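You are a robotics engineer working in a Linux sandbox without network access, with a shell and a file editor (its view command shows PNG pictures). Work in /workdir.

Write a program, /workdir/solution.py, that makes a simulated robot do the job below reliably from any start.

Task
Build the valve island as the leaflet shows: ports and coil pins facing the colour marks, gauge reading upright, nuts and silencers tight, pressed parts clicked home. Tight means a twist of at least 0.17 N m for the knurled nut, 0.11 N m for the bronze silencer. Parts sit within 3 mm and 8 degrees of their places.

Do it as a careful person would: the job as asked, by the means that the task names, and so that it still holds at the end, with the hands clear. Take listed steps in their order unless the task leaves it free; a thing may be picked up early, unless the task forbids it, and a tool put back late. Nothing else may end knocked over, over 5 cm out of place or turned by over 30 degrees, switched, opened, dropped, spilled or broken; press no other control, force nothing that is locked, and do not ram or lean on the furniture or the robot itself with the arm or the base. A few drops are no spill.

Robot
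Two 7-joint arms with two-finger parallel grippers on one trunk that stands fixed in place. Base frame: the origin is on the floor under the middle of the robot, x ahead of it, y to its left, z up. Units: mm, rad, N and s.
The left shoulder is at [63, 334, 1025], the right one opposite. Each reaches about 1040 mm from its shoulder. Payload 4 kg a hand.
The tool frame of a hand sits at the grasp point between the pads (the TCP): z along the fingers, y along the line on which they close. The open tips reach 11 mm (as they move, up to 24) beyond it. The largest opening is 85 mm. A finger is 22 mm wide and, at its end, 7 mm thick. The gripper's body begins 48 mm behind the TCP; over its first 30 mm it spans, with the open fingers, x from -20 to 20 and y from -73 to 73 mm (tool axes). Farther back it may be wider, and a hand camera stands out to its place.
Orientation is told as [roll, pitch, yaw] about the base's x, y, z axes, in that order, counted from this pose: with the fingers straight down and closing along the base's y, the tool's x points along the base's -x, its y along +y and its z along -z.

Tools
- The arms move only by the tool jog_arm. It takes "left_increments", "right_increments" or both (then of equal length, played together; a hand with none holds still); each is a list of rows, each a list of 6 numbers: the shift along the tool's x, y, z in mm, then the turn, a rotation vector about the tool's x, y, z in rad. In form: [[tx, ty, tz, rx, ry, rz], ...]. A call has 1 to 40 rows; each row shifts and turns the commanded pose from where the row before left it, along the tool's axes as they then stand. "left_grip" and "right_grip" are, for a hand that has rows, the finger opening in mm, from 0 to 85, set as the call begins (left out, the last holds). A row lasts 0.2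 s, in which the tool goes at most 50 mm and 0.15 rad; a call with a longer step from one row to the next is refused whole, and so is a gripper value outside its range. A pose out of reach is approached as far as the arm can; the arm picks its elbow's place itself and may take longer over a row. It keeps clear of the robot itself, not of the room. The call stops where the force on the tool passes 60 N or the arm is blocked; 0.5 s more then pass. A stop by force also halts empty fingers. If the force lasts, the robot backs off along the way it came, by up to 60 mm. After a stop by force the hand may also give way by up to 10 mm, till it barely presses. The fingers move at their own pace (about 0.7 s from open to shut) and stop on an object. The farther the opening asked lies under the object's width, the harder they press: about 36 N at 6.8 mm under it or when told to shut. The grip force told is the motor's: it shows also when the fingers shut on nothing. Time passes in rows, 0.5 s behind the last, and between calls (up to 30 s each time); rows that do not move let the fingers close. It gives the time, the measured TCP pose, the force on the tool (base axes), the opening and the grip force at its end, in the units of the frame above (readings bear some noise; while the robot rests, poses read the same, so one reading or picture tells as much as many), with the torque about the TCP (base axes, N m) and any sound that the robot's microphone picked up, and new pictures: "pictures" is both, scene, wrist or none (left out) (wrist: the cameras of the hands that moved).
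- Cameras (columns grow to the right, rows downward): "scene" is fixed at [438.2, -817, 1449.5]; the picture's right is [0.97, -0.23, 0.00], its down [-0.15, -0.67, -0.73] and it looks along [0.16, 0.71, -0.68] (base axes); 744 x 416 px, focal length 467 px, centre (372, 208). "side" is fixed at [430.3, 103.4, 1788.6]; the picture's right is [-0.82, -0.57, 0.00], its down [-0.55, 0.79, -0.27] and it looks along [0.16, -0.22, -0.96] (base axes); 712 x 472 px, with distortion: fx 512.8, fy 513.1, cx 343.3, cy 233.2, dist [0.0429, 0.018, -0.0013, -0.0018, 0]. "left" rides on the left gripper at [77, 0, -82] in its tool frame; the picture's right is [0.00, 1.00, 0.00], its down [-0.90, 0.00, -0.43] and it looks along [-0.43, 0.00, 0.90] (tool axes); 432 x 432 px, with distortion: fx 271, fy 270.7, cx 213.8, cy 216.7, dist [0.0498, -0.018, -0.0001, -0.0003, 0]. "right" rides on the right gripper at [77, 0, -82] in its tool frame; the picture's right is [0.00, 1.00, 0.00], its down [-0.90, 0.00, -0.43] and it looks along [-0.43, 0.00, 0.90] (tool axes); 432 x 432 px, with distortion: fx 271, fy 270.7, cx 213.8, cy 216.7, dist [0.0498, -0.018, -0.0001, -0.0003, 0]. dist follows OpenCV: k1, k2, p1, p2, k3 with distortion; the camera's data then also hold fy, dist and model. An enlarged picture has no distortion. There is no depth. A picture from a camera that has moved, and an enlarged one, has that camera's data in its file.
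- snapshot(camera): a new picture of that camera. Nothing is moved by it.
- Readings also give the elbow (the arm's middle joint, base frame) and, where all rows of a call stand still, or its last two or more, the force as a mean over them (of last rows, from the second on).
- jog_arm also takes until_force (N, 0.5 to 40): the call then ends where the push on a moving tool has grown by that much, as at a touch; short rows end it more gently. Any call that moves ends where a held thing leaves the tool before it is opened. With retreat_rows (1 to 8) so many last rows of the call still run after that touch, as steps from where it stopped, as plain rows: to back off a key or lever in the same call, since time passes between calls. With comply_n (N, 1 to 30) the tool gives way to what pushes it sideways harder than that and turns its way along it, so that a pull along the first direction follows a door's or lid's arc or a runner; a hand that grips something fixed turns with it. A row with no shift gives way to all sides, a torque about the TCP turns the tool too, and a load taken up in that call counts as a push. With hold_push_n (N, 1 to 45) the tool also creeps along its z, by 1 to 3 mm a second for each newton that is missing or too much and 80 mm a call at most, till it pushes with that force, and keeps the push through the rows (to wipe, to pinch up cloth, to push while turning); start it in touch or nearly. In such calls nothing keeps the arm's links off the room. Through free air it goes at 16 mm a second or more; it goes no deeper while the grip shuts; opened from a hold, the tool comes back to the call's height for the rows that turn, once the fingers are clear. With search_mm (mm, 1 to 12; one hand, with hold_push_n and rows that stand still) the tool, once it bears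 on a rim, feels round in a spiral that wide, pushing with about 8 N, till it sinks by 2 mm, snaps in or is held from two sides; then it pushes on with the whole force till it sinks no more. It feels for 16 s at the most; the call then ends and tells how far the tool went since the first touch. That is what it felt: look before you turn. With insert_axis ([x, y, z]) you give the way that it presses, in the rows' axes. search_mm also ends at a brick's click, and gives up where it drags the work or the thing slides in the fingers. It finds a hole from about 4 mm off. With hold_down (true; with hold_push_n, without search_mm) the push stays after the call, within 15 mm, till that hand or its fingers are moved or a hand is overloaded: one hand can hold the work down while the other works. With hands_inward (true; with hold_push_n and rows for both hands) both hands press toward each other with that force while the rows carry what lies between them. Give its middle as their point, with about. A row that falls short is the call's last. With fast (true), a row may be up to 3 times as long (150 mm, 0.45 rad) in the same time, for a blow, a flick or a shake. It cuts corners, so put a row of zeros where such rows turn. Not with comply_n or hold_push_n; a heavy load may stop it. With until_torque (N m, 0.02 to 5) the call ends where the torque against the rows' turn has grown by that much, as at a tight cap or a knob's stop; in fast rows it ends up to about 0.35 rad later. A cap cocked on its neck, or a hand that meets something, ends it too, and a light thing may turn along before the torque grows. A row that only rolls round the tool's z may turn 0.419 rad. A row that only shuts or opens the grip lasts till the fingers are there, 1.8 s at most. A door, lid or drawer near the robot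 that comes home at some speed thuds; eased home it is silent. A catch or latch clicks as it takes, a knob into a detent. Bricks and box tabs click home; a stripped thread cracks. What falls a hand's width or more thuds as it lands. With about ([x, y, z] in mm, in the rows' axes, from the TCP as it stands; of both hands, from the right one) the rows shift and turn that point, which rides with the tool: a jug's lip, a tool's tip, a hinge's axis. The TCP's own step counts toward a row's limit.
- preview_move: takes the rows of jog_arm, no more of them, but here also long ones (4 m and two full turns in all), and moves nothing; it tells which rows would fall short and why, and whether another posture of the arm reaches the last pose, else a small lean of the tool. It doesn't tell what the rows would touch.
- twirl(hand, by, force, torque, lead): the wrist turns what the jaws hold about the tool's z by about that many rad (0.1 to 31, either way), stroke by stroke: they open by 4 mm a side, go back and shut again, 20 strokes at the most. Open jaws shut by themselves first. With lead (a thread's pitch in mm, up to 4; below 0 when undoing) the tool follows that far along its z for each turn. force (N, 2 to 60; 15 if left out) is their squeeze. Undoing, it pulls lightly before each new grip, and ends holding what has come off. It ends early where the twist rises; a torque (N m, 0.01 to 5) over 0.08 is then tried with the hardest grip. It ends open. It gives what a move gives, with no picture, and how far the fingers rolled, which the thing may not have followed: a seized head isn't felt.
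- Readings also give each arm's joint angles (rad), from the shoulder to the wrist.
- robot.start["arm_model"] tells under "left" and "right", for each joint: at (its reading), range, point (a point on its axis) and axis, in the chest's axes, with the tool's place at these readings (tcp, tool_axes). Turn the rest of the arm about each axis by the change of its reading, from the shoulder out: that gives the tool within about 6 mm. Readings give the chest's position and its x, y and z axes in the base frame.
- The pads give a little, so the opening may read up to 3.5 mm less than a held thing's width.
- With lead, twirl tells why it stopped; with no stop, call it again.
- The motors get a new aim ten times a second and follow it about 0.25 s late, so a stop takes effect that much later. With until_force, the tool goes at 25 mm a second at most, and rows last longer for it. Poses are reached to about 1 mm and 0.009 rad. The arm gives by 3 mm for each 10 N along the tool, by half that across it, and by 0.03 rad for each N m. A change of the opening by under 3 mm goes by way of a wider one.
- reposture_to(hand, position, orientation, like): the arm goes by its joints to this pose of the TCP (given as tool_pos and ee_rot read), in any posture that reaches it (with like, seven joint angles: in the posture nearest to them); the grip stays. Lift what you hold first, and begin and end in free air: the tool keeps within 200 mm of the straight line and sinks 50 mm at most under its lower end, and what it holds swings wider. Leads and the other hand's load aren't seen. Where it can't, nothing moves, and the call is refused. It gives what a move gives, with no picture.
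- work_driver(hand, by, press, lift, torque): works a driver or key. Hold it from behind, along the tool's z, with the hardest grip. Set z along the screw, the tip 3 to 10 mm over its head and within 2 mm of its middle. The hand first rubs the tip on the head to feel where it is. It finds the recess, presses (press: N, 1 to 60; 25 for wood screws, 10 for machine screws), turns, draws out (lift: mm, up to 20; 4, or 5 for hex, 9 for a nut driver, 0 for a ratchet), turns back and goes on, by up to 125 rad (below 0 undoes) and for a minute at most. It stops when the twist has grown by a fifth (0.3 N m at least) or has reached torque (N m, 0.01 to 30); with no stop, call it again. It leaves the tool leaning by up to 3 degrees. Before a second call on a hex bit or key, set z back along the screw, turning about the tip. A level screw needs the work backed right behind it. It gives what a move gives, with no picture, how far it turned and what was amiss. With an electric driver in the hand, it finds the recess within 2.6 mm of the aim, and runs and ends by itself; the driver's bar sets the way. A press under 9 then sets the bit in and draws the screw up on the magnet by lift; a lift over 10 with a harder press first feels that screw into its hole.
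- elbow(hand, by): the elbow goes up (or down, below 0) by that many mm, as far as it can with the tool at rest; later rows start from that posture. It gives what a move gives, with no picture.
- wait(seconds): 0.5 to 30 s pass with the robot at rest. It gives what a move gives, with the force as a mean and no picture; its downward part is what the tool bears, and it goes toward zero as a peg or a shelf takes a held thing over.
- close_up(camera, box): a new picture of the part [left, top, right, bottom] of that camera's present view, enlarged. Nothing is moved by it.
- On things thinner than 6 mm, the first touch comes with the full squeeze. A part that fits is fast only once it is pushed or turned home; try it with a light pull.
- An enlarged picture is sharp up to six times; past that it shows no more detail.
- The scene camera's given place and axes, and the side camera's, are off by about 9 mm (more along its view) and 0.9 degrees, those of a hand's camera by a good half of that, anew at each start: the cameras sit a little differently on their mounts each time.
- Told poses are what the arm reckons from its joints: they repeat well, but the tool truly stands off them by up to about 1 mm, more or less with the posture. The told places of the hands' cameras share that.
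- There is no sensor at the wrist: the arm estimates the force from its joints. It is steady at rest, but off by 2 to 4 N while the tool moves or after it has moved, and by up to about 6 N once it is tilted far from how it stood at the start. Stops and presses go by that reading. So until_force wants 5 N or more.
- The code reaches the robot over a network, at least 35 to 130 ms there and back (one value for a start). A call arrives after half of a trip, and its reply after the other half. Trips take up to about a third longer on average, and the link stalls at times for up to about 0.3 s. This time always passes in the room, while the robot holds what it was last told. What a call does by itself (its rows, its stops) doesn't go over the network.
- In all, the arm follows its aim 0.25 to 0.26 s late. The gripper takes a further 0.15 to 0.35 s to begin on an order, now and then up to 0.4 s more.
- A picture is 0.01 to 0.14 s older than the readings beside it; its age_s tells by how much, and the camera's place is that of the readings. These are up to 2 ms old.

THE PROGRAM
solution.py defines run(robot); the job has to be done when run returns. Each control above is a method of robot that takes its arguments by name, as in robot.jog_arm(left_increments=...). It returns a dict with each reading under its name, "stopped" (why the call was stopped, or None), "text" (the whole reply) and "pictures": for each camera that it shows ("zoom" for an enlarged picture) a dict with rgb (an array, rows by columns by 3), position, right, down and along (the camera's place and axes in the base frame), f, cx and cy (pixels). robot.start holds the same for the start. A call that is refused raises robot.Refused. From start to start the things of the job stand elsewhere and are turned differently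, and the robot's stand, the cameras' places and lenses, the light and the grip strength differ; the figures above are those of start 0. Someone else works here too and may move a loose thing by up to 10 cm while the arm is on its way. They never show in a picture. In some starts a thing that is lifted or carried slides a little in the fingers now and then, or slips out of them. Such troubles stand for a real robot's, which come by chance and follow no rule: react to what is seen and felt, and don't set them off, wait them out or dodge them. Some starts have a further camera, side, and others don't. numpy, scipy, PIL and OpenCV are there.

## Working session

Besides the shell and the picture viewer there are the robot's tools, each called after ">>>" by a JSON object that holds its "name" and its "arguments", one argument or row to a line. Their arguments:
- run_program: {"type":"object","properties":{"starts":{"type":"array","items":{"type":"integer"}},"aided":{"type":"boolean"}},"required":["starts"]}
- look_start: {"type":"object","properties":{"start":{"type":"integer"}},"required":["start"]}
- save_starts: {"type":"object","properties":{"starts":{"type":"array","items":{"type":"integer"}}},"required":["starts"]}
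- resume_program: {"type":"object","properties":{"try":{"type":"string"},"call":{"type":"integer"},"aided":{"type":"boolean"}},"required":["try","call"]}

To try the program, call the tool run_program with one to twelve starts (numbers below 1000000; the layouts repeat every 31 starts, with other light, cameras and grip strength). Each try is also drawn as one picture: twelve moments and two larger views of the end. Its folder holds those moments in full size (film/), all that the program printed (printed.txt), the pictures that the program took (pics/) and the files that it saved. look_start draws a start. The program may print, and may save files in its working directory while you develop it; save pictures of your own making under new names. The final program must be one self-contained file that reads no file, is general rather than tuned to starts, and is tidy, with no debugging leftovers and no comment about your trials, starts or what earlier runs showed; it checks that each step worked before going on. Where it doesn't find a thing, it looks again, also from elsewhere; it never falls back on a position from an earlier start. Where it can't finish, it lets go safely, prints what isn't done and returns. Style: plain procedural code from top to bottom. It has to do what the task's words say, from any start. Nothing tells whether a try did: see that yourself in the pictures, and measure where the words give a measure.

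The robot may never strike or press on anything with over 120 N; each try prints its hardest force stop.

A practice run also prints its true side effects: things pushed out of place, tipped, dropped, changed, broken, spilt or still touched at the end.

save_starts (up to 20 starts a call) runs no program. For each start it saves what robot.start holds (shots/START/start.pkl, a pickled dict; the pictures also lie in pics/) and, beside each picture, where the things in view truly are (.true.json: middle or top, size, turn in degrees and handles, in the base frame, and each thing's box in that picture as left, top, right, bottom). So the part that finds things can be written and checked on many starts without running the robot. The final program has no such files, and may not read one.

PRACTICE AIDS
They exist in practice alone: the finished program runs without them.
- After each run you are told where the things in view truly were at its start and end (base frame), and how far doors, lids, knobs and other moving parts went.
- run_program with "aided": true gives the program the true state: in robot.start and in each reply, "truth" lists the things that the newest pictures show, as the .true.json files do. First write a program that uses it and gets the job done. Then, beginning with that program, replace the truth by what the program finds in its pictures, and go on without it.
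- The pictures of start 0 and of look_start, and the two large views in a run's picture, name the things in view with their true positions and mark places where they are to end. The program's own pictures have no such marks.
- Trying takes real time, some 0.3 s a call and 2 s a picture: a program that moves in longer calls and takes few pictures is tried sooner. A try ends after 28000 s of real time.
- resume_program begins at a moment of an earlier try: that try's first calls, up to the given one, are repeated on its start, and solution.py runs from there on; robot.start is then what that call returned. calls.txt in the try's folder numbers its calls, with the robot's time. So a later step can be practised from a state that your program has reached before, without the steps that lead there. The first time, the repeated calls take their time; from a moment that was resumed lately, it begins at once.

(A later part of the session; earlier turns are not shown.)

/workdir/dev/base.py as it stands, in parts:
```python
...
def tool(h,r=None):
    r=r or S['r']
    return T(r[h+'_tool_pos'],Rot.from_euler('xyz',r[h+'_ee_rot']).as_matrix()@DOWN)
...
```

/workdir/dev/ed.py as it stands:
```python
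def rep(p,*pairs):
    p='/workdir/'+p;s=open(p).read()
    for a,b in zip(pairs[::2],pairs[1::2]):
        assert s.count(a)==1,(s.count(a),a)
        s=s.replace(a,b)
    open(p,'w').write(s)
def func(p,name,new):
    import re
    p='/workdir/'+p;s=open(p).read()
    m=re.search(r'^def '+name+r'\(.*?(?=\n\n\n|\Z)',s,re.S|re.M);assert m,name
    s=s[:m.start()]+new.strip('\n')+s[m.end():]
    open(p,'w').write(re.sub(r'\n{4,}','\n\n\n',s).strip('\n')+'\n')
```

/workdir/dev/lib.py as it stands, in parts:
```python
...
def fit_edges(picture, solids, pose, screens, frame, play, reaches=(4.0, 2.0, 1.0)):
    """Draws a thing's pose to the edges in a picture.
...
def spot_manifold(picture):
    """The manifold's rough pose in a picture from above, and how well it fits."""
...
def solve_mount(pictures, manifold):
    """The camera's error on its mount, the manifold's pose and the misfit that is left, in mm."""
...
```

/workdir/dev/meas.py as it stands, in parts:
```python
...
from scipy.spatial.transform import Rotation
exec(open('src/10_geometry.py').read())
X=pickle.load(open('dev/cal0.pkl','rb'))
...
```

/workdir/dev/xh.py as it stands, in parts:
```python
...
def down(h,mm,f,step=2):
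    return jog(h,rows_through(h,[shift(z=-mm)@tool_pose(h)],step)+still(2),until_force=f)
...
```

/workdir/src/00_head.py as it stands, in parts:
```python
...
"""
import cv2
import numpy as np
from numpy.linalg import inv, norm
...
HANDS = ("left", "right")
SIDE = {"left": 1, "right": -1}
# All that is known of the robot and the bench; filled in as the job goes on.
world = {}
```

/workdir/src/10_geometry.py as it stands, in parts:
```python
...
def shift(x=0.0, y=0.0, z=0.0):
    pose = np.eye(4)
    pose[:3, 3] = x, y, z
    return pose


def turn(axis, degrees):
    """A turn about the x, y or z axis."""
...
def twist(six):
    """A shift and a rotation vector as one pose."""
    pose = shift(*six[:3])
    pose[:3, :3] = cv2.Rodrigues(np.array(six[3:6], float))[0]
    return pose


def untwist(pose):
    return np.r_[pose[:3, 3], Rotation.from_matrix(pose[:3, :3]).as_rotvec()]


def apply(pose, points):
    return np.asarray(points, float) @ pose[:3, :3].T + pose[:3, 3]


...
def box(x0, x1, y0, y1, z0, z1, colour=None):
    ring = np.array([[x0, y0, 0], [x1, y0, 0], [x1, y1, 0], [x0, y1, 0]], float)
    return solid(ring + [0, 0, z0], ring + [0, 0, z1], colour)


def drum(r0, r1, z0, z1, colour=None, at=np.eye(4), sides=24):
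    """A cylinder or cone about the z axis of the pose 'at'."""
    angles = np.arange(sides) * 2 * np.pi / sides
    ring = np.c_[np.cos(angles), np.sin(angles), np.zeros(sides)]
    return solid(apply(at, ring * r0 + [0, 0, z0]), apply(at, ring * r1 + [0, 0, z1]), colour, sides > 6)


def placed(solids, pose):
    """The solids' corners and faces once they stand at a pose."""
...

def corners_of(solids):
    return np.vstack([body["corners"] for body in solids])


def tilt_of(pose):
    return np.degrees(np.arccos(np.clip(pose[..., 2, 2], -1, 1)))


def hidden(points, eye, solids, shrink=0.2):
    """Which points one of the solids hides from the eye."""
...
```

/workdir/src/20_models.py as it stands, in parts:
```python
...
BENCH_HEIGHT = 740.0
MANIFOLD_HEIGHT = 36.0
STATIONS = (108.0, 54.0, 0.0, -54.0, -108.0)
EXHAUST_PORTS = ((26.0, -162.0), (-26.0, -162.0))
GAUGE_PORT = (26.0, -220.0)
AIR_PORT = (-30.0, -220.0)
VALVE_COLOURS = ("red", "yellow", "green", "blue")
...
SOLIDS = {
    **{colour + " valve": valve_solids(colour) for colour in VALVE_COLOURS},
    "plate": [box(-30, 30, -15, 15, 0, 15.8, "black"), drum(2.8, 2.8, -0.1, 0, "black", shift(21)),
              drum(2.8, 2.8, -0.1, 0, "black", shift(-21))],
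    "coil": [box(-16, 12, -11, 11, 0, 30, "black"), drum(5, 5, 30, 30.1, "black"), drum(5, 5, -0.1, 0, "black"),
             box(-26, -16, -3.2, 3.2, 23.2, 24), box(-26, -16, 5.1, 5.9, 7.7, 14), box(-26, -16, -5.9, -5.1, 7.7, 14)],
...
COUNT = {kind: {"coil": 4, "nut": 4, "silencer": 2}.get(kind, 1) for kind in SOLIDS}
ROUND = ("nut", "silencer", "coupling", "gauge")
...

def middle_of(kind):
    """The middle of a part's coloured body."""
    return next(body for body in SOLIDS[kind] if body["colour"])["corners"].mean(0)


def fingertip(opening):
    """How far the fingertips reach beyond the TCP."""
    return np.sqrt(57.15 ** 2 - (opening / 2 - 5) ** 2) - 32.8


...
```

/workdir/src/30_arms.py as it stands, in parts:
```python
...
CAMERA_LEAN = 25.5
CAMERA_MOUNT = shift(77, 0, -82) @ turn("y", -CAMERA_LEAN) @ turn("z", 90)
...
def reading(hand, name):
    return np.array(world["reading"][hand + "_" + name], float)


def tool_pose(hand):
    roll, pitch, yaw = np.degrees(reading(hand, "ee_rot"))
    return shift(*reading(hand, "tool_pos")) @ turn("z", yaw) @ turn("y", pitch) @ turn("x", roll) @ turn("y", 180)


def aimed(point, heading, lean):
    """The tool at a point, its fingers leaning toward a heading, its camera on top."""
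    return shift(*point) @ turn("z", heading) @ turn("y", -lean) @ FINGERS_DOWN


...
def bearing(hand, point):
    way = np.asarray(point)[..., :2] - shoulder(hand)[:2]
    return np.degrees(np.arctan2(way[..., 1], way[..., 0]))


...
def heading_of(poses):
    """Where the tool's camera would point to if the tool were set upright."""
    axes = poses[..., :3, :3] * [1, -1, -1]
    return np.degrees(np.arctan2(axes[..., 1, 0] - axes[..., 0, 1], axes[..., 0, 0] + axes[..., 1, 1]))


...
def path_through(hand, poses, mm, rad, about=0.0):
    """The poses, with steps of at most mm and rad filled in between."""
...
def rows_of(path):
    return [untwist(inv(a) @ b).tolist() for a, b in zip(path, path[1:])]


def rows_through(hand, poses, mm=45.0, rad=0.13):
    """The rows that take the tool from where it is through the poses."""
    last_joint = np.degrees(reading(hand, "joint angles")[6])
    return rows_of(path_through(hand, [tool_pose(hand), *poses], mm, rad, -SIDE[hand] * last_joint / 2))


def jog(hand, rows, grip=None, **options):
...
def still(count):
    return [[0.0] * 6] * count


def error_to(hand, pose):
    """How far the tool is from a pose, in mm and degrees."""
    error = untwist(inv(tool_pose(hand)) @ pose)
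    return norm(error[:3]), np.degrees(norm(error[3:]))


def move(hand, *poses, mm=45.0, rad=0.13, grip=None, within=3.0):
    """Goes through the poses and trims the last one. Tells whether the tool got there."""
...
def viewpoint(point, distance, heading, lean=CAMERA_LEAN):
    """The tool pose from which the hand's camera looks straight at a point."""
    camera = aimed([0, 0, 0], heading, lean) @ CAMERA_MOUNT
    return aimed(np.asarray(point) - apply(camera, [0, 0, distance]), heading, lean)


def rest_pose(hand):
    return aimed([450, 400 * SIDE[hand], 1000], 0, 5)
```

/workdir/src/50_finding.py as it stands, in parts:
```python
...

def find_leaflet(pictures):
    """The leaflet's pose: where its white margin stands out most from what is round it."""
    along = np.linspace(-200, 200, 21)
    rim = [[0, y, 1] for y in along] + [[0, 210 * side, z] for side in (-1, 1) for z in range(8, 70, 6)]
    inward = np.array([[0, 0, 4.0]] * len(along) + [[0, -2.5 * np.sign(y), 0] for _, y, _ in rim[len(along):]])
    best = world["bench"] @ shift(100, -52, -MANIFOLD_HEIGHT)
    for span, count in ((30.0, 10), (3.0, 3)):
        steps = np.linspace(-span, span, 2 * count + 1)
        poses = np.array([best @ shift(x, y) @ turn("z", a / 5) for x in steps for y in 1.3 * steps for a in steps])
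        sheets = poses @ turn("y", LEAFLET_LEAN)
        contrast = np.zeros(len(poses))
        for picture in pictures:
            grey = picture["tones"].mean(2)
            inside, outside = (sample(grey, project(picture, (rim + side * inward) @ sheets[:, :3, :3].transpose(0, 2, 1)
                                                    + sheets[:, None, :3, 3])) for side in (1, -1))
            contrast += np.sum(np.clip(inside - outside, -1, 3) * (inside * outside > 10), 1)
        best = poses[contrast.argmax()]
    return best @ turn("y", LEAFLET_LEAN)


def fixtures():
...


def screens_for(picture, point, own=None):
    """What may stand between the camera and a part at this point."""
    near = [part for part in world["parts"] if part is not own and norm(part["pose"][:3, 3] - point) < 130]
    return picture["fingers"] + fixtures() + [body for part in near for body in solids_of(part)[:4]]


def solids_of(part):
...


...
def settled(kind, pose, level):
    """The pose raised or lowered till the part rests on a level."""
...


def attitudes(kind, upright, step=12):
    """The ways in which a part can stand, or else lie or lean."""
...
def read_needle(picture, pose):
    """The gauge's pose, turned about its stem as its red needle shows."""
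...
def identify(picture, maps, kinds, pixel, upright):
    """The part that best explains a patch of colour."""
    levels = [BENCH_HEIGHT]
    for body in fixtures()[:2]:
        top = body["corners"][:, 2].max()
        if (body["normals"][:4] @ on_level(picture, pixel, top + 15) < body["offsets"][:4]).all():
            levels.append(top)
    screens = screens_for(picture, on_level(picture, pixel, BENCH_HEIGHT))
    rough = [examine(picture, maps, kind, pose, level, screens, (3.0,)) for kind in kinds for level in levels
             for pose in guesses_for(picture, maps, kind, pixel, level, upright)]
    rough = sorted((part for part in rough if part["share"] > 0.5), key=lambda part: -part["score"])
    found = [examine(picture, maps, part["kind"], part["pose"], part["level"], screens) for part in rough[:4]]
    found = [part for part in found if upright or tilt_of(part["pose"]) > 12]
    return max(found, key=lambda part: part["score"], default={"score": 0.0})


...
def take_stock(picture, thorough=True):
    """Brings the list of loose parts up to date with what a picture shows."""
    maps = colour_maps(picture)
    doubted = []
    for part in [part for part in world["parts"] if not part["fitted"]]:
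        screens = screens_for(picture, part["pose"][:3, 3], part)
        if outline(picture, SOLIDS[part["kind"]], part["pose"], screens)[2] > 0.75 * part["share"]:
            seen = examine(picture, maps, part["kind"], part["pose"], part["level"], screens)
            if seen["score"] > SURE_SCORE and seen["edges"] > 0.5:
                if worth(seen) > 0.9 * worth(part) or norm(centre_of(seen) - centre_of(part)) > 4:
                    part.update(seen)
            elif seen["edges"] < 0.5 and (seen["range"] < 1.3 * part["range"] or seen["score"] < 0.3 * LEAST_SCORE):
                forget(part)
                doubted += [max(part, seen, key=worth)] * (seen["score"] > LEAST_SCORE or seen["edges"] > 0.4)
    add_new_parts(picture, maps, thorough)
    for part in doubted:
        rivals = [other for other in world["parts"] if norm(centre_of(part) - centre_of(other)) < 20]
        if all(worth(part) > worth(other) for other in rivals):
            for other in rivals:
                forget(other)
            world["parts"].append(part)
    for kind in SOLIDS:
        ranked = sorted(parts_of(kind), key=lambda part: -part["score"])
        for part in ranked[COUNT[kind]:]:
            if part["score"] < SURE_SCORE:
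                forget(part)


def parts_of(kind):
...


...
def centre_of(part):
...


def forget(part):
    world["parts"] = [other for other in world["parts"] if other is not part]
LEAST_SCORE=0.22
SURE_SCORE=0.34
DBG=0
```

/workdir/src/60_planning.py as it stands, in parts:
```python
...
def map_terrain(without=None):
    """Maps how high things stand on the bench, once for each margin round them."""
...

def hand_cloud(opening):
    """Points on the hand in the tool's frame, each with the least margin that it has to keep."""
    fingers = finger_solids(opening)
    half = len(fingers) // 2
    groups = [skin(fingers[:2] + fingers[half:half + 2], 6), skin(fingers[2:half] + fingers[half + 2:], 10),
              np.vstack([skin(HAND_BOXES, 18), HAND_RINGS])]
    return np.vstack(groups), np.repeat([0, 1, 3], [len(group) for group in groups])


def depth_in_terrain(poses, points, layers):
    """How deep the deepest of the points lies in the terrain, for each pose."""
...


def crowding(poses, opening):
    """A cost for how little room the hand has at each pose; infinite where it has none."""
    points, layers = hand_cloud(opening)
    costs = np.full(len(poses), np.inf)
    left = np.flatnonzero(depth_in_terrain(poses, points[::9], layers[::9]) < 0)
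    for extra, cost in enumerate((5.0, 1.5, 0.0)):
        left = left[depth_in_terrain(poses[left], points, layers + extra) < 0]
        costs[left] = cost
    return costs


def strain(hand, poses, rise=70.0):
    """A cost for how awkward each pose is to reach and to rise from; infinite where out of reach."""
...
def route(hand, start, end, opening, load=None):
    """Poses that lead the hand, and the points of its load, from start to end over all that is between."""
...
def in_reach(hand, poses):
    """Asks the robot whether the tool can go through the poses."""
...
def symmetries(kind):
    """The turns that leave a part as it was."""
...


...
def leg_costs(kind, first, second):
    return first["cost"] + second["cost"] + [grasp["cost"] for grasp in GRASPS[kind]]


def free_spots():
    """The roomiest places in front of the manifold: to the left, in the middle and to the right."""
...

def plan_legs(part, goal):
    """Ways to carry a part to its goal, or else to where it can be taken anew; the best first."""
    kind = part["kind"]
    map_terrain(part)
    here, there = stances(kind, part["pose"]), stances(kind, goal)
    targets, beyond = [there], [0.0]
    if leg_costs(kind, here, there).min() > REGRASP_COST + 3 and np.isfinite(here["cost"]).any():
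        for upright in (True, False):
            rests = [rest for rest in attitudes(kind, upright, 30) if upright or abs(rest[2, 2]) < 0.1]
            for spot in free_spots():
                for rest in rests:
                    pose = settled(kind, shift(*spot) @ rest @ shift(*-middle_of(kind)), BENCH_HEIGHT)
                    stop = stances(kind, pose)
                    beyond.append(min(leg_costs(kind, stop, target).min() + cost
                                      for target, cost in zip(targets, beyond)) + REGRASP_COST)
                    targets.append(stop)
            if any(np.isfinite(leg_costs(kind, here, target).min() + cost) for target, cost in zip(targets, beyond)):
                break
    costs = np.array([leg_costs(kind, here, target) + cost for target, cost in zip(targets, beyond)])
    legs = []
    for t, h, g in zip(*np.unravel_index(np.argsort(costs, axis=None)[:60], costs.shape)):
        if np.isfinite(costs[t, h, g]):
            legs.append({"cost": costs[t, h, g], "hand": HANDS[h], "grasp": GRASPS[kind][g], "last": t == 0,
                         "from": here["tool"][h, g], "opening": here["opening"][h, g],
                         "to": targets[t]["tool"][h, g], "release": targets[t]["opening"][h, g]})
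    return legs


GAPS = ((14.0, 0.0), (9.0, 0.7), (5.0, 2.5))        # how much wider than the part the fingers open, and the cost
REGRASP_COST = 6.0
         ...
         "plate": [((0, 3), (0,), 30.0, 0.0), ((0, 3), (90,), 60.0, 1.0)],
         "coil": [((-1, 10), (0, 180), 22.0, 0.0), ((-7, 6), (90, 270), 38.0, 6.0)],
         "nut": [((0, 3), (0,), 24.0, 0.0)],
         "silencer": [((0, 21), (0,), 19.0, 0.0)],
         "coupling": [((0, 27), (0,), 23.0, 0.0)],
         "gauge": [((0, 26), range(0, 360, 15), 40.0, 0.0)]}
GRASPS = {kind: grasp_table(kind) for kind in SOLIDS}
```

```bash
cd /workdir && cat > t.py <<'E'
import sys;sys.path.insert(0,'dev')
from ed import *
rep('src/00_head.py','import cv2\n','from functools import lru_cache\n\nimport cv2\n')
rep('src/60_planning.py','def hand_cloud(','@lru_cache(maxsize=None)\ndef hand_cloud(',
'"coil": [((-1, 10), (0, 180), 22.0, 0.0), ((-7, 6), (90, 270), 38.0, 6.0)]','"coil": [((-1, 10), (0, 180), 22.0, 0.0), ((-1, 21), (0, 180), 22.0, 3.0), ((-7, 6), (90, 270), 38.0, 6.0)]',
'[((0, 21), (0,), 19.0, 0.0)]','[((0, 21), (0,), 19.0, 0.0), ((0, 35), (0,), 18.0, 3.0)]',
'[((0, 27), (0,), 23.0, 0.0)]','[((0, 27), (0,), 23.0, 0.0), ((0, 37), (0,), 23.0, 3.0)]',
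'    points, layers = hand_cloud(opening)\n    points = points if','    points = hand_cloud(round(opening))[0]\n    points = points if')
func('src/60_planning.py','stances','''
def stances(kind, pose, wider=0.0, sweep=0):
    """For each hand and grasp of a part at a pose: the least cost, the tool's pose and the opening.

    The fingers open by 'wider' more than usual, and the hand keeps room to turn by 'sweep' degrees.
    """
    grasps = GRASPS[kind]
    tools = pose @ symmetries(kind)[None] @ np.array([grasp["tool"] for grasp in grasps])[:, None]
    widths = np.array([grasp["width"] for grasp in grasps])
    strains = np.array([strain(hand, tools) for hand in HANDS])
    usable = np.isfinite(strains).any(0) & (tools[..., 2, 2] < -0.45) & (abs(tools[..., 2, 1]) < 0.6)
    room, openings = np.full(usable.shape, np.inf), np.zeros(usable.shape)
    for width in np.unique(widths):
        chosen = usable & (widths == width)[:, None]
        if chosen.any():
            choices = np.minimum(width + wider + np.array(list(GAPS)), 85)
            costs = np.array([crowding(tools[chosen] @ shift(z=fingertip(width) - fingertip(opening)), opening) + cost
                              for opening, cost in zip(choices, GAPS.values())])
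            costs[:, np.isinf(costs[-1])] = np.inf
            room[chosen], openings[chosen] = costs.min(0), choices[costs.argmin(0)]
    costs = np.max([np.roll(strains + room, step, 2) for step in range(sweep // 10 + 1)], 0)
    rows, best = np.arange(len(grasps)), costs.argmin(2)
    return {"cost": costs.min(2), "tool": tools[rows, best], "opening": openings[rows, best]}
''')
func('src/60_planning.py','plan_legs','''
def stopovers(kind, upright, targets):
    """Adds places on the bench from where a part can be taken anew, each with the cost of what follows."""
    rests = [rest for rest in attitudes(kind, upright, 30) if upright or abs(rest[2, 2]) < 0.1]
    if kind == "gauge" and upright:
        rests = [turn("z", heading) for heading in range(0, 360, 60)]
    for spot in free_spots():
        for rest in rests:
            stop = stances(kind, settled(kind, shift(*spot) @ rest @ shift(*-middle_of(kind)), BENCH_HEIGHT))
            stop["beyond"] = REGRASP_COST + min(leg_costs(kind, stop, target).min() for target in targets)
            targets.append(stop)


def best_legs(kind, sources, targets):
    costs = np.array([[leg_costs(kind, source, target) for target in targets] for source in sources])
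    order = np.argsort(costs, axis=None)[:60]
    return [{"cost": costs[s, t, h, g], "hand": HANDS[h], "grasp": GRASPS[kind][g], "last": t == 0,
             "from": sources[s]["tool"][h, g], "opening": sources[s]["opening"][h, g],
             "to": targets[t]["tool"][h, g], "release": targets[t]["opening"][h, g]}
            for s, t, h, g in zip(*np.unravel_index(order, costs.shape)) if np.isfinite(costs[s, t, h, g])]


def plan_legs(part, goal, thorough=True):
    """Ways to carry a part to its goal, or else to where it can be taken anew; the best first."""
    kind = part["kind"]
    map_terrain(part)
    sources = [stances(kind, part["pose"])]
    targets = [{**stances(kind, goal, sweep=FIRST_TURN * (kind in THREADS)), "beyond": 0.0}]
    legs = best_legs(kind, sources, targets)
    if not thorough or (legs and legs[0]["cost"] < REGRASP_COST + 2):
        return legs
    stopovers(kind, True, targets)
    legs = best_legs(kind, sources, targets)
    if not legs or legs[0]["cost"] > REGRASP_COST + 8:
        # Fingers that close on a part somewhat askew square it up.
        middle = centre_of(part)
        for skew in (-30, -15, 15, 30):
            source = stances(kind, shift(*middle) @ turn("z", skew) @ shift(*-middle) @ part["pose"], 0.55 * abs(skew))
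            sources.append({**source, "cost": source["cost"] + abs(skew) / 5})
        legs = best_legs(kind, sources, targets)
    if not legs:
        stopovers(kind, False, targets)
        legs = best_legs(kind, sources, targets)
    return legs
''')
rep('src/60_planning.py','return first["cost"] + second["cost"] + [','return first["cost"] + second["cost"] + second["beyond"] + [',
'GAPS = ((14.0, 0.0), (9.0, 0.7), (5.0, 2.5)) ','GAPS = {14.0: 0.0, 9.0: 0.7, 5.0: 2.5} ')
rep('src/50_finding.py','''LEAST_SCORE=0.22
SURE_SCORE=0.34
DBG=0''','','''def find_leaflet(''','''LEAST_SCORE = 0.22
SURE_SCORE = 0.34
DBG=0


def find_leaflet(''')
rep('src/20_models.py','''def middle_of(''','''# The steps of the leaflet, in its order: each part and its place in the manifold's frame.
STEPS = ([(colour + " valve", (0, y, 0)) for colour, y in zip(VALVE_COLOURS, STATIONS)]
         + [("plate", (0, STATIONS[4], 0))]
         + [("coil", (8, y, 28)) for y in STATIONS[:4]]
         + [("nut", (8, y, 58)) for y in STATIONS[:4]]
         + [("silencer", (*port, -7.7)) for port in EXHAUST_PORTS]
         + [("gauge", (*GAUGE_PORT, -12)), ("coupling", (*AIR_PORT, -12))])

# How far above its place a part meets the rim of its pins, stem or port, and how far once it has entered.
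ENTRY = {"valve": (8.0, 4.5), "plate": (8.0, 4.5), "coil": (42.0, 30.0), "nut": (12.0, 9.8),
         "silencer": (8.0, 6.8), "gauge": (13.5, 9.0), "coupling": (13.5, 9.0)}

# For screwing: opening and fingertip height while rolling, rounds that it takes, fingertip height while
# tightening, and the twist that counts as tight (N m).
THREADS = {"nut": {"opening": 26.5, "rolling": 7.5, "rounds": 24, "tightening": 7.0, "twist": 0.17},
           "silencer": {"opening": 21.0, "rolling": 28.5, "rounds": 16, "tightening": 14.7, "twist": 0.11}}
FIRST_TURN = 40     # degrees that start a thread before the part is let go

# What the manifold's top shows round the places of the parts.
LANDMARKS = ([box(-15, 15, y - 9, y + 9, 0, 0.1) for y in STATIONS]
             + [drum(3, 3, 0.1, 0.2, at=shift(x, y)) for x in (-9, 0, 9) for y in STATIONS]
             + [drum(6.5, 6.5, 0, 0.1, at=shift(*port)) for port in EXHAUST_PORTS]
             + [drum(radius, radius, top - 0.1, top, at=shift(*port))
                for radius, top in ((9, 1.4), (5.2, 1.5)) for port in (GAUGE_PORT, AIR_PORT)])


def middle_of(''')
E
python3 t.py
cat > src/70_looking.py <<'E'
# ---------------------------------------------------------------- looking round

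def travel(hand, pose, opening=None, load=None):
    """Takes the hand over everything on the bench to a pose."""
    width = max(float(reading(hand, "width")), opening or 0)
    return move(hand, *route(hand, tool_pose(hand), pose, min(width, 85), load), grip=opening)


def park(hand):
    if error_to(hand, rest_pose(hand))[0] > 20:
        (travel if "terrain" in world else move)(hand, rest_pose(hand))


def make_room_for(hand):
    park(HANDS[hand == HANDS[0]])


def find_manifold():
    """The manifold's rough pose, looked for from one place after another."""
    for hand, x, y in (("left", 660, -40), ("right", 660, -40), ("left", 560, 100), ("right", 560, -150)):
        make_room_for(hand)
        move(hand, viewpoint([x, y, BENCH_HEIGHT + MANIFOLD_HEIGHT], 330, -20 * SIDE[hand]), grip=85)
        score, pose = spot_manifold(photograph(hand))
        if score > 0.4:
            return pose
    raise RuntimeError("the manifold was not found")


def calibrate(hand, manifold):
    """Finds how the hand's camera sits on its mount. Gives the manifold's pose as this arm reckons it."""
    make_room_for(hand)
    side, pictures = SIDE[hand], []
    for farther in (0, 30):
        for y, distance, heading, lean in ((-50, 200, -20, 27), (40, 180, -65, 30), (0, 270, -35, 35),
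                                           (30, 220, -20, 50), (50, 190, 25, 40), (110, 200, -5, 27)):
            move(hand, viewpoint(apply(manifold, [0, y * side, 0]), distance + farther, heading * side, lean), grip=85)
            pictures.append(photograph(hand))
        error, pose, misfit = solve_mount(pictures, manifold)
        if misfit < 0.7:
            world["mount error"][hand] = error
            return pose
    raise RuntimeError(f"the {hand} hand's camera could not make out the manifold")


def survey_views(hand, variant=0):
    """Pictures of the hand's half of the bench. Each variant looks from other places."""
    make_room_for(hand)
    dx, dy, heading = ((0, 0, 0), (45, -75, 0), (-10, 60, -30))[variant % 3]
    pictures = []
    for x, y in ((30, 120), (-210, 120), (-210, 390), (30, 390)):
        point = apply(world["manifold"][hand], [x + dx, (y + dy) * SIDE[hand] - 40, -MANIFOLD_HEIGHT])
        views = [viewpoint(point, 310, heading * SIDE[hand], lean) for lean in (CAMERA_LEAN, 33, 40)]
        view = next((view for view in views if np.isfinite(strain(hand, view, 0))), views[0])
        if "terrain" in world:
            travel(hand, view, 85)
        else:
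            move(hand, view, grip=85)
        pictures.append(photograph(hand))
    return pictures


def read_survey(pictures):
    """Takes stock of the standing parts first, and looks for lying ones while any are lacking."""
    for picture in pictures:
        take_stock(picture, thorough=False)
    for picture in pictures:
        if any(len(parts_of(kind)) < COUNT[kind] for kind in SOLIDS):
            take_stock(picture)
    map_terrain()


def get_bearings():
    """Finds the manifold, the leaflet and the loose parts."""
    for hand in HANDS:
        park(hand)
    manifold, pictures = find_manifold(), []
    for hand in HANDS:
        manifold = world["manifold"][hand] = calibrate(hand, manifold)
        pictures += survey_views(hand)
    world["bench"] = twist(np.mean([untwist(pose) for pose in world["manifold"].values()], 0))
    world["leaflet"] = find_leaflet(pictures)
    read_survey(pictures)
    for kind in SOLIDS:
        if world["searches"] < 2 and len(parts_of(kind)) < COUNT[kind]:
            search_bench(kind)


def search_bench(kind):
    """Looks the bench over anew, from other places than before, till all parts of a kind are known."""
    world["searches"] += 1
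    map_terrain()
    for hand in sorted(HANDS, key=lambda hand: -error_to(hand, rest_pose(hand))[0]):
        if len(parts_of(kind)) < COUNT[kind]:
            read_survey(survey_views(hand, world["searches"]))


def look_at(hand, point, heading, distance=200.0, radius=None, own=None):
    """Brings the camera to where it has a clear view of a point, and takes a picture."""
    make_room_for(hand)
    map_terrain()
    choices = [(turned, lean, farther) for turned in range(-180, 180, 15) for lean in (10, 20, 30, 40, 50)
               for farther in (0, 50, 100)]
    views = np.array([viewpoint(point, distance + farther, heading + turned, lean) for turned, lean, farther in choices])
    costs = np.array([abs(turned) / 25 + abs(lean - 27) / 12 + farther / 40 for turned, lean, farther in choices])
    costs += 0.5 * strain(hand, views, 0) + 3 * crowding(shift(z=-15) @ views, 85)
    screens = screens_near(point, own)
    targets = point + np.array([[9, 9, 3], [9, -9, 3], [-9, 9, 3], [-9, -9, 3]])
    for index in np.flatnonzero(np.isfinite(costs)):
        costs[index] += 2 * hidden(targets, (views[index] @ CAMERA_MOUNT)[:3, 3], screens).sum()
    for index in np.argsort(costs)[:8]:
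        if np.isfinite(costs[index]) and in_reach(hand, [views[index]]):
            travel(hand, views[index], 85)
            break
    return photograph(hand) if radius is None else photograph(hand, point, radius)
E
cat > src/80_handling.py <<'E'
# ---------------------------------------------------------------- taking and carrying

def feel_way(hand, poses, force, mm=3.0):
    """Moves slowly through the poses, till the push on the tool grows by a force."""
    return jog(hand, rows_through(hand, poses, mm) + still(1), until_force=force)


def raised(hand, mm):
    return shift(z=mm) @ tool_pose(hand)


def set_fingers(hand, opening):
    jog(hand, still(1), opening)


def holds(hand, grasp):
    return abs(reading(hand, "width") - grasp["width"]) < 3.5


def let_go(hand, opening, rise):
    set_fingers(hand, opening)
    world["load"] = None
    move(hand, raised(hand, rise), within=25)


def pick_up(part, leg):
    """Takes a loose part, after a last look from just above it. Tells whether it is in the hand."""
    hand, kind = leg["hand"], part["kind"]
    above = corners_of(solids_of(part))[:, 2].max() - apply(leg["from"], [0, 0, 24])[2] + 18
    map_terrain()
    if not travel(hand, shift(z=above) @ leg["from"], leg["opening"]):
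        return False
    middle = centre_of(part)
    picture = photograph(hand, middle, 55)
    spin = 0 if kind in ROUND and abs(part["pose"][2, 2]) > 0.99 else 8
    pose, edges, _ = fit_edges(picture, SOLIDS[kind], part["pose"], picture["fingers"] + screens_near(middle, part),
                               shift(*middle), [5, 5, 0, 0, 0, spin])
    correction = pose @ inv(part["pose"])
    note("confirm", kind, edges, apply(correction, middle) - middle)
    if edges < 0.36 or norm(apply(correction, middle) - middle) > 5:
        return False
    part["pose"], tool = pose, correction @ leg["from"]
    for _ in range(2):
        feel_way(hand, [shift(z=max(tool_pose(hand)[2, 3] - tool[2, 3] - 3, 0)) @ tool, tool], 10, 5.0)
        if error_to(hand, tool)[0] < 2.5:
            set_fingers(hand, 0)
            if holds(hand, leg["grasp"]):
                forget(part)
                world["load"] = {"hand": hand, "kind": kind, "grasp": leg["grasp"], "held": leg["grasp"]["tool"]}
                return True
            break
    let_go(hand, leg["opening"], above)
    return False


def load_pose():
    return tool_pose(world["load"]["hand"]) @ inv(world["load"]["held"])


def carry(pose):
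    """Carries the held part to a pose. Tells whether it is there, and still in the hand."""
    load = world["load"]
    map_terrain()
    points = apply(inv(load["held"]), np.vstack([body["edges"][::4, :3] for body in SOLIDS[load["kind"]]]))
    return travel(load["hand"], pose @ load["held"], load=points) and holds(load["hand"], load["grasp"])


def sight_load(picture):
    """Finds how the part now sits between the fingers. Tells whether it was made out."""
    load = world["load"]
    kind, pose = load["kind"], load_pose()
    frame = pose @ load["grasp"]["axes"]
    frame[:3, 3] = apply(picture["tool"], [0, 0, 12])
    play = [3, 0.6, 1.2, 0.5, 4, 4 if load["grasp"]["width"] < 10 else 0.5]

    def fitted(x, z, angle, reaches=(3.0, 1.5, 0.8)):
        guess = frame @ shift(x, 0, z) @ turn("y", angle) @ inv(frame) @ pose
        return fit_edges(picture, SOLIDS[kind], guess, picture["fingers"], frame, play, reaches)[:2]

    best = fitted(0, 0, 0)
    change = untwist(inv(frame) @ best[0] @ inv(pose) @ frame)
    if best[1] < 0.55 or norm(change[:3]) > 1.5 or norm(change[3:]) > 0.05:
        slides = [(x, z, angle) for x in (-6, 0, 6) for z in (0, -4, -8) for angle in (-24, -12, 0, 12, 24)]
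        slides.sort(key=lambda slide: -fitted(*slide, (3.0,))[1])
        other = max((fitted(*slide) for slide in slides[:6]), key=lambda fit: fit[1])
        best = other if other[1] > best[1] + 0.04 else best
    e=untwist(inv(frame) @ best[0] @ inv(pose) @ frame);note("in hand", kind, best[1], e[:3], np.degrees(e[3:]))
    if best[1] < 0.33:
        return False
    load["held"] = inv(read_needle(picture, best[0]) if kind == "gauge" else best[0]) @ picture["tool"]
    return True


def ease_off(hand, free_force):
    """Backs up till the tool no longer presses down."""
    push = reading(hand, "contact_force")[2] - free_force
    if push > 4:
        jog(hand, rows_through(hand, [raised(hand, 0.3 * (push - 2))], 3.0) + still(1))


def put_down(pose, opening):
    """Stands the held part on the bench."""
    load = world["load"]
    hand, kind = load["hand"], load["kind"]
    if not carry(shift(z=25) @ pose):
        return
    sight_load(photograph(hand, apply(tool_pose(hand), [0, 0, 15]), 55))
    move(hand, shift(z=12) @ pose @ load["held"])
    free_force = reading(hand, "contact_force")[2]
    feel_way(hand, [shift(z=-2) @ pose @ load["held"]], 6, 2.0)
    ease_off(hand, free_force)
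    add_part(kind, pose, False)
    let_go(hand, opening, 70)


def add_part(kind, pose, fitted):
    part = {"kind": kind, "pose": pose, "level": apply(pose, corners_of(SOLIDS[kind]))[:, 2].min(),
            "score": 1.0 if fitted else SURE_SCORE, "share": 0.7, "range": 400.0, "fitted": fitted}
    world["parts"].append(part)
    return part


# ---------------------------------------------------------------- fitting

def sight_manifold(picture, hand, place):
    """The manifold's pose as the arm reckons it in its present posture, from what shows round a place."""
    manifold = world["manifold"][hand]
    fitted = [part for part in world["parts"] if part["fitted"]]
    solids = [body for body in LANDMARKS if norm(body["corners"][0, :2] - place[:2]) < 85]
    for part in fitted:
        if norm(np.subtract(part["place"], place)[:2]) < 85:
            solids += [moved(body, part["place"]) for body in SOLIDS[part["kind"]]]
    screens = picture["fingers"] + placed(SOLIDS[world["load"]["kind"]], load_pose())
    pose, edges, share = fit_edges(picture, solids, manifold, screens, manifold @ shift(*place),
                                   [1.5, 1.5, 0.4, 0, 0, 0.2], (2.5, 1.5, 0.8))
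    note("manifold", edges, share, apply(pose, place) - apply(manifold, place))
    return pose if edges > 0.35 else manifold


def lead_in(place):
    """Sets the held part on its pins, stem or port. Gives its goal and whether it clicked, or None."""
    load = world["load"]
    hand, kind = load["hand"], load["kind"]
    rim, entered = ENTRY[kind.split()[-1]]
    goal = world["manifold"][hand] @ shift(*place)
    for _ in range(3):
        aside = apply(turn("z", heading_of(goal @ load["held"])), [-20, 0, 0])
        hover = shift(*aside[:2], rim + 18) @ goal
        map_terrain()
        points = np.vstack([hand_cloud(round(load["grasp"]["width"]))[0], apply(inv(load["held"]), corners_of(SOLIDS[kind]))])
        hover = shift(z=max(depth_in_terrain((hover @ load["held"])[None], points, 2)[0] + 5, 0)) @ hover
        if not carry(hover):
            return None
        picture = photograph(hand, apply(tool_pose(hand), [0, 0, 25]), 68)
        if not sight_load(picture):
            return None
        goal = sight_manifold(picture, hand, place) @ shift(*place)
        above = load_pose()[2, 3] - goal[2, 3]
        if not move(hand, shift(z=above) @ goal @ load["held"], shift(z=rim + 5) @ goal @ load["held"], mm=20, within=0.7):
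            return None
        load["free force"] = reading(hand, "contact_force")[2]
        note("above", untwist(inv(goal) @ load_pose()))
        heard = feel_way(hand, [raised(hand, -rim - 8)], 6)["text"]
        note("touch", untwist(inv(goal) @ load_pose()))
        if load_pose()[2, 3] - goal[2, 3] > entered and holds(hand, load["grasp"]) and "snap" not in heard:
            heard += jog(hand, still(3), hold_push_n=8, search_mm=3, insert_axis=(-tool_pose(hand)[2, :3]).tolist())["text"]
            note("search", untwist(inv(goal) @ load_pose()))
        if not holds(hand, load["grasp"]):
            return None
        if load_pose()[2, 3] - goal[2, 3] < entered or "snap" in heard:
            return goal, "snap" in heard
        if feel_way(hand, [raised(hand, 15)], 25, 5.0)["stopped"] and load_pose()[2, 3] - goal[2, 3] < rim:
            return goal, False
    return None


def press_home(hand, goal, clicked):
    """Presses the held part till it clicks. Without a click, a light pull tells whether it is fast."""
    for force in (18, 15):
        if not clicked:
            clicked = "snap" in feel_way(hand, [raised(hand, -15)], force, 2.0)["text"]
            note("press", clicked, untwist(inv(goal) @ load_pose()))
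    ease_off(hand, world["load"]["free force"])
    if clicked:
        return True
    seated = tool_pose(hand)
    feel_way(hand, [raised(hand, 8)], 8, 1.5)
    fast = tool_pose(hand)[2, 3] - seated[2, 3] < 2.5
    feel_way(hand, [seated if fast else raised(hand, 15)], 10)
    return fast


def wrench_pose(seat, heading, height, x=0.0, y=0.0):
    """The tool round a screwed part, with its fingertips at a height above the part's seat."""
    return seat @ turn("z", heading) @ aimed([3 + x, y, height], 0, 25) @ shift(z=-fingertip(24))


def roll_down(hand, seat, heading, thread, rounds):
    """Spins a part down its thread: each pad in turn strokes past it, as a thumb and a finger would."""
    move(hand, wrench_pose(seat, heading, thread["rolling"]), mm=10)
    lap = [wrench_pose(seat, heading, thread["rolling"], side * x, -4 * side) for side in (1, -1) for x in (-12, 12)]
    rows = rows_of([tool_pose(hand), *lap * rounds, wrench_pose(seat, heading, thread["rolling"])])
    jog(hand, still(2) + rows + still(1), thread["opening"])


def tighten_once(hand, seat, heading, thread):
    """One stroke with the hardest grip. Tells whether the part stood fast against enough twist."""
    set_fingers(hand, 33)
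    poses = [wrench_pose(seat, heading + angle, thread["tightening"], 2) for angle in (24, 8, -8, -24)]
    move(hand, poses[0], within=1.0)
    set_fingers(hand, 0)
    widths = [reading(hand, "width")]
    for first, second in zip(poses, poses[1:]):
        jog(hand, rows_of(path_through(hand, [first, second], 10.0, 0.1)) + still(1))
        widths.append(reading(hand, "width"))
    loaded = moment_about(hand, seat)
    set_fingers(hand, 33)
    twisted = loaded - moment_about(hand, seat)
    note("stroke", np.array(widths), twisted)
    # The pads only ride over the part's corners, and so open and shut, once it no longer turns along.
    return np.ptp(widths) > 0.6 and min(widths) > 18 and twisted > 1.2 * thread["twist"]


def moment_about(hand, seat):
    arm = tool_pose(hand)[:3, 3] - seat[:3, 3]
    return reading(hand, "moment")[2] + np.cross(arm / 1000, reading(hand, "contact_force"))[2]


def screw_home(hand, kind, seat):
    """Starts the held part's thread, spins it down and tightens it. Tells whether it is tight."""
    thread, start = THREADS[kind], tool_pose(hand)
    jog(hand, rows_of([seat @ turn("z", -angle) @ inv(seat) @ start for angle in np.linspace(0, FIRST_TURN, 7)]))
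    ease_off(hand, world["load"]["free force"])
    let_go(hand, 33, 30)
    headings = np.arange(-90, 91, 10)
    sweeps = np.array([[wrench_pose(seat, heading + angle, thread["tightening"]) for heading in headings]
                       for angle in (-24, 0, 24)])
    heading = headings[sum(strain(hand, poses, 0) + np.minimum(crowding(poses, 33), 20) for poses in sweeps).argmin()]
    move(hand, shift(z=35) @ wrench_pose(seat, heading, thread["rolling"]), wrench_pose(seat, heading, thread["rolling"]), mm=20)
    tight = False
    for rounds in (thread["rounds"], 0, 0, 6, 0, 0, 12, 0, 0):
        if rounds:
            roll_down(hand, seat, heading, thread, rounds)
        tight = tighten_once(hand, seat, heading, thread)
        if tight:
            break
    move(hand, raised(hand, 50))
    return tight


def sits_right(picture, kind, goal, own=None):
    """A part's pose near its goal, or None if it isn't there; and whether that is close enough."""
    middle = apply(goal, middle_of(kind))
    spin = 0 if kind in ROUND else 5
    pose, edges, _ = fit_edges(picture, SOLIDS[kind], goal, picture["fingers"] + screens_near(middle, own),
                               shift(*middle), [2, 2, 1, 1, 1, spin], (3.0, 2.0, 1.0))
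    pose = read_needle(picture, pose) if kind == "gauge" else pose
    error = untwist(inv(goal) @ pose)
    note("sits", kind, edges, error[:3], np.degrees(error[3:]))
    return (pose, norm(error[:3]) < 3 and np.degrees(norm(error[3:])) < 6) if edges > 0.35 else (None, False)


def fit_load(place, opening):
    """Fits the held part at its place, lets go and looks at it. Tells whether that step is done."""
    hand, kind = world["load"]["hand"], world["load"]["kind"]
    led = lead_in(place)
    if led is None:
        return False
    goal, clicked = led
    if kind in THREADS:
        fast = screw_home(hand, kind, goal)
    elif kind == "coil":
        fast = True
        ease_off(hand, world["load"]["free force"])
        let_go(hand, opening, 50)
    else:
        fast = press_home(hand, goal, clicked)
        if not fast:
            return False
        let_go(hand, opening, 80)
    picture = look_at(hand, apply(goal, middle_of(kind)), heading_of(tool_pose(hand)), 180, 55)
    pose, right = sits_right(picture, kind, goal)
    if right and fast:
        add_part(kind, world["bench"] @ shift(*place), True)["place"] = place
    elif pose is not None:
        add_part(kind, pose, False)
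    return right and fast
E
cat > src/90_job.py <<'E'
# ---------------------------------------------------------------- the job

def loose(kind):
    return [part for part in parts_of(kind) if not part["fitted"]]


def choose_part(kind, goal):
    """The loose part of a kind that is easiest to bring to the goal."""
    def effort(part):
        legs = plan_legs(part, goal, thorough=False)
        return (legs[0]["cost"] if legs else 20) + 8 * part.get("misses", 0) + 10 * (part["score"] < SURE_SCORE)

    return loose(kind)[0] if len(loose(kind)) == 1 else min(loose(kind), key=effort)


def fetch(kind, goal):
    """Looks closely at a loose part and picks it up. Gives the plan that it followed, or None."""
    part = choose_part(kind, goal)
    spot, misses = centre_of(part), part.get("misses", 0)
    legs = plan_legs(part, goal)
    hand = legs[0]["hand"] if legs else HANDS[int(spot[1] < 0)]
    heading = heading_of(legs[0]["from"]) if legs else bearing(hand, spot)
    take_stock(look_at(hand, spot, heading + (0, 40, -40)[misses % 3], own=part))
    part = min(loose(kind), key=lambda part: norm(centre_of(part) - spot), default=None)
    if part is None or norm(centre_of(part) - spot) > 40:
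        return None
    part["misses"] = misses + 1
    for leg in plan_legs(part, goal)[2 * max(misses - 1, 0):]:
        hand = leg["hand"]
        make_room_for(hand)
        if in_reach(hand, [shift(z=70) @ leg["from"], leg["from"], shift(z=70) @ leg["from"],
                           shift(z=60) @ leg["to"], leg["to"]]):
            note("leg", kind, leg, part)
            return leg if pick_up(part, leg) else None
    return None


def clear_hand():
    """Stands a part that is still held on the bench; looks for one that has slipped out."""
    load = world["load"]
    hand, kind = load["hand"], load["kind"]
    if reading(hand, "width") > 4:
        map_terrain()
        spot = min(free_spots(), key=lambda spot: norm(spot - tool_pose(hand)[:2, 3]))
        load["grasp"] = {**load["grasp"], "width": float(reading(hand, "width"))}
        put_down(settled(kind, shift(*spot - load_pose()[:2, 3]) @ load_pose(), BENCH_HEIGHT), load["grasp"]["width"] + 14)
    if world["load"] and reading(hand, "width") > 4:
        raise RuntimeError(f"the {kind} could not be carried on")
    if world["load"]:
        world["load"] = None
        below = np.r_[apply(tool_pose(hand), [0, 0, 15])[:2], BENCH_HEIGHT + 15]
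        move(hand, raised(hand, max(900 - tool_pose(hand)[2, 3], 0)), within=25)
        take_stock(look_at(hand, below, bearing(hand, below), 280))


def do_step(kind, place):
    """Brings one part to its place and fits it, trying anew after any mishap."""
    goal, searches = world["bench"] @ shift(*place), 0
    for _ in range(12):
        while not loose(kind):
            if searches == 3:
                raise RuntimeError(f"no loose {kind} was found")
            searches += 1
            search_bench(kind)
        leg = fetch(kind, goal)
        if leg is None:
            continue
        if not leg["last"]:
            put_down(leg["to"] @ inv(leg["grasp"]["tool"]), leg["release"])
        elif fit_load(place, leg["release"]):
            return
        if world["load"]:
            clear_hand()
    raise RuntimeError(f"the {kind} could not be fitted")


def run(robot):
    world.clear()
    world.update({"robot": robot, "reading": robot.start, "lens": robot.start["pictures"], "manifold": {},
                  "mount error": {hand: np.eye(4) for hand in HANDS}, "parts": [], "load": None, "searches": 0})
    steps = list(STEPS)
    try:
        get_bearings()
        while steps:
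            do_step(*steps[0])
            steps.pop(0)
        print("The valve island is built.")
    except (RuntimeError, robot.Refused) as trouble:
        print(f"Stopped: {trouble}. Not fitted: {', '.join(kind for kind, _ in steps)}.")
    for hand in HANDS:
        park(hand)
E
cat > t.py <<'E'
import sys;sys.path.insert(0,'dev')
from ed import *
func('src/50_finding.py','screens_for','''
def screens_near(point, own=None):
    """What may stand between a camera and a part at this point."""
    near = [part for part in world["parts"] if part is not own and norm(part["pose"][:3, 3] - point) < 130]
    return fixtures() + [body for part in near for body in solids_of(part)[:4]]
''')
rep('src/50_finding.py','screens_for(picture, on_level','picture["fingers"] + screens_near(on_level','screens_for(picture, part[','picture["fingers"] + screens_near(part[')
rep('src/10_geometry.py','def corners_of(','''def moved(body, offset):
    """A solid shifted by an offset, edges and all."""
    return {**placed([body], shift(*offset))[0], "edges": body["edges"] + np.r_[offset, np.zeros(10)]}


def corners_of(''')
rep('src/00_head.py','world = {}','world = {}\n\n\ndef note(*a): pass')
E
python3 t.py
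cat > dev/hooks.py <<'E'
import pickle, time, sys, traceback, os
LOG=[];_f=open('log.txt','w');SNAP={}
def log(*a):
    print(*a,file=_f);_f.flush()
np.set_printoptions(suppress=True,precision=2,linewidth=200)
_command=command;_N=[0];TRUTH=[None];_T0=time.time();EV=[]
def command(name,**k):
    t=time.time();_N[0]+=1;r=_command(name,**k)
    if r.get('truth'): TRUTH[0]=r['truth']
    h=k.get('hand') or ('left' if 'left_increments' in k else 'right')
    ex=[l[:160] for l in r['text'].split('\n') if not l.startswith(('left_','right_','chest','clock')) and 'joints allow' not in l]
    op={a.replace('_increments',''):(len(b) if 'incr' in a else np.round(b,1).tolist()) for a,b in k.items() if a not in('camera','box','hand')}
    fr=[f.name for f in traceback.extract_stack()[-7:-1] if f.name not in ('jog','run','<module>','do_step','main','photograph')][-3:]
    if 'left_tool_pos' in r:
        log(f'  #{_N[0]}','/'.join(fr),op,'t',r['clock'],r[h+'_tool_pos'],hl(tool_pose(h)),'F',r[h+'_contact_force'],'M',r[h+'_moment'][2],'w',r[h+'_width'],r[h+'_finger_force'],'q',np.round(r[h+'_joint angles'],1),'el',round(r[h+'_elbow'][2]),'STOP' if r['stopped'] else '',ex or '')
        if r['stopped'] and 'until_force' not in k and 'search_mm' not in k: EV.append(f"#{_N[0]} {r['stopped'][:50]}")
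    else: log(f'  #{_N[0]}','/'.join(fr),name,f'pic{len(LOG)}' if name=='close_up' else ex[:2])
    return r
def hl(T): h=heading_of(T);return f"{h:.0f}/{np.degrees(np.arcsin((turn('z',-h)@T)[0,2])):.0f}"
def note(*a):
    if a[0]=='leg':
        l,p=a[2:];a=('LEG',a[1],l['hand'],f"c{l['cost']:.1f} w{l['grasp']['width']:.0f} o{l['opening']:.0f}/{l['release']:.0f} {hl(l['from'])}>{hl(l['to'])}",'' if l['last'] else 'STAGE',p['pose'][:3,3],f"tilt{tilt_of(p['pose']):.0f} score{p['score']:.2f}")
        NL[0]+=1
    log('>>',*[round(float(x),2) if isinstance(x,float) else x for x in a])
NL=[0]
_photo=photograph
def state(): return pickle.dumps({k:v for k,v in world.items() if k not in('robot','lens','reading','terrain','fixed heights')})
def photograph(hand,point=None,radius=0.0):
    p=_photo(hand,point,radius)
    q=dict(p,hand=hand,call=_N[0],tag=traceback.extract_stack()[-2].name,truth=TRUTH[0],opening=float(reading(hand,'width')),state=state());q.pop('tones');q.pop('fingers');q['rgb']=cv2.imencode('.png',q['rgb'])[1]
    LOG.append(q);return p
def dump():
    pickle.dump(LOG,open('log.pkl','wb'));pickle.dump(SNAP,open('snap.pkl','wb'))
    open('world.pkl','wb').write(state())
_do_step=do_step
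def do_step(kind,place):
    i=STEPS.index((kind,place));SNAP[i]=(_N[0],state(),{h:{k:(np.zeros((432,1)) if k=='rgb' else world['lens'][h][k]) for k in('rgb','f','cx','cy')} for h in HANDS})
    log(f'== STEP {i} {kind} call {_N[0]} t {world["reading"]["clock"]} real {time.time()-_T0:.0f} parts {len(world["parts"])}')
    if i==STOP_AT[0]: raise RuntimeError('dev stop')
    n=NL[0];_do_step(kind,place)
    if NL[0]-n>1: EV.append(f'{i}{kind}x{NL[0]-n}')
STOP_AT=[99]
_run=run
def run(robot):
    try: _run(robot)
    finally: dump();print(f't {world["reading"]["clock"]:.0f} real {time.time()-_T0:.0f} cpu {time.process_time():.0f}',EV)
E
echo > dev/none.py; ./mk.sh dev/none.py; (python3 dev/tplan.py 5 & python3 dev/tplan.py 14; wait) | cut -c1-12,600-
```

```text
5 58 s red v9.0 w18+14/14 -0/20>40/20 h858 | gauge r c5.5 w40+14/14 45/20>-60/20 h823 | coupli r c0.0 w23+14/14 10/10>10/10 h820
14 68 s red  | silenc r c0.1 w19+14/14 10/10>31/10 h821 | gauge r c1.6 w40+14/14 21/40>31/40 h870 | coupling NONE
```

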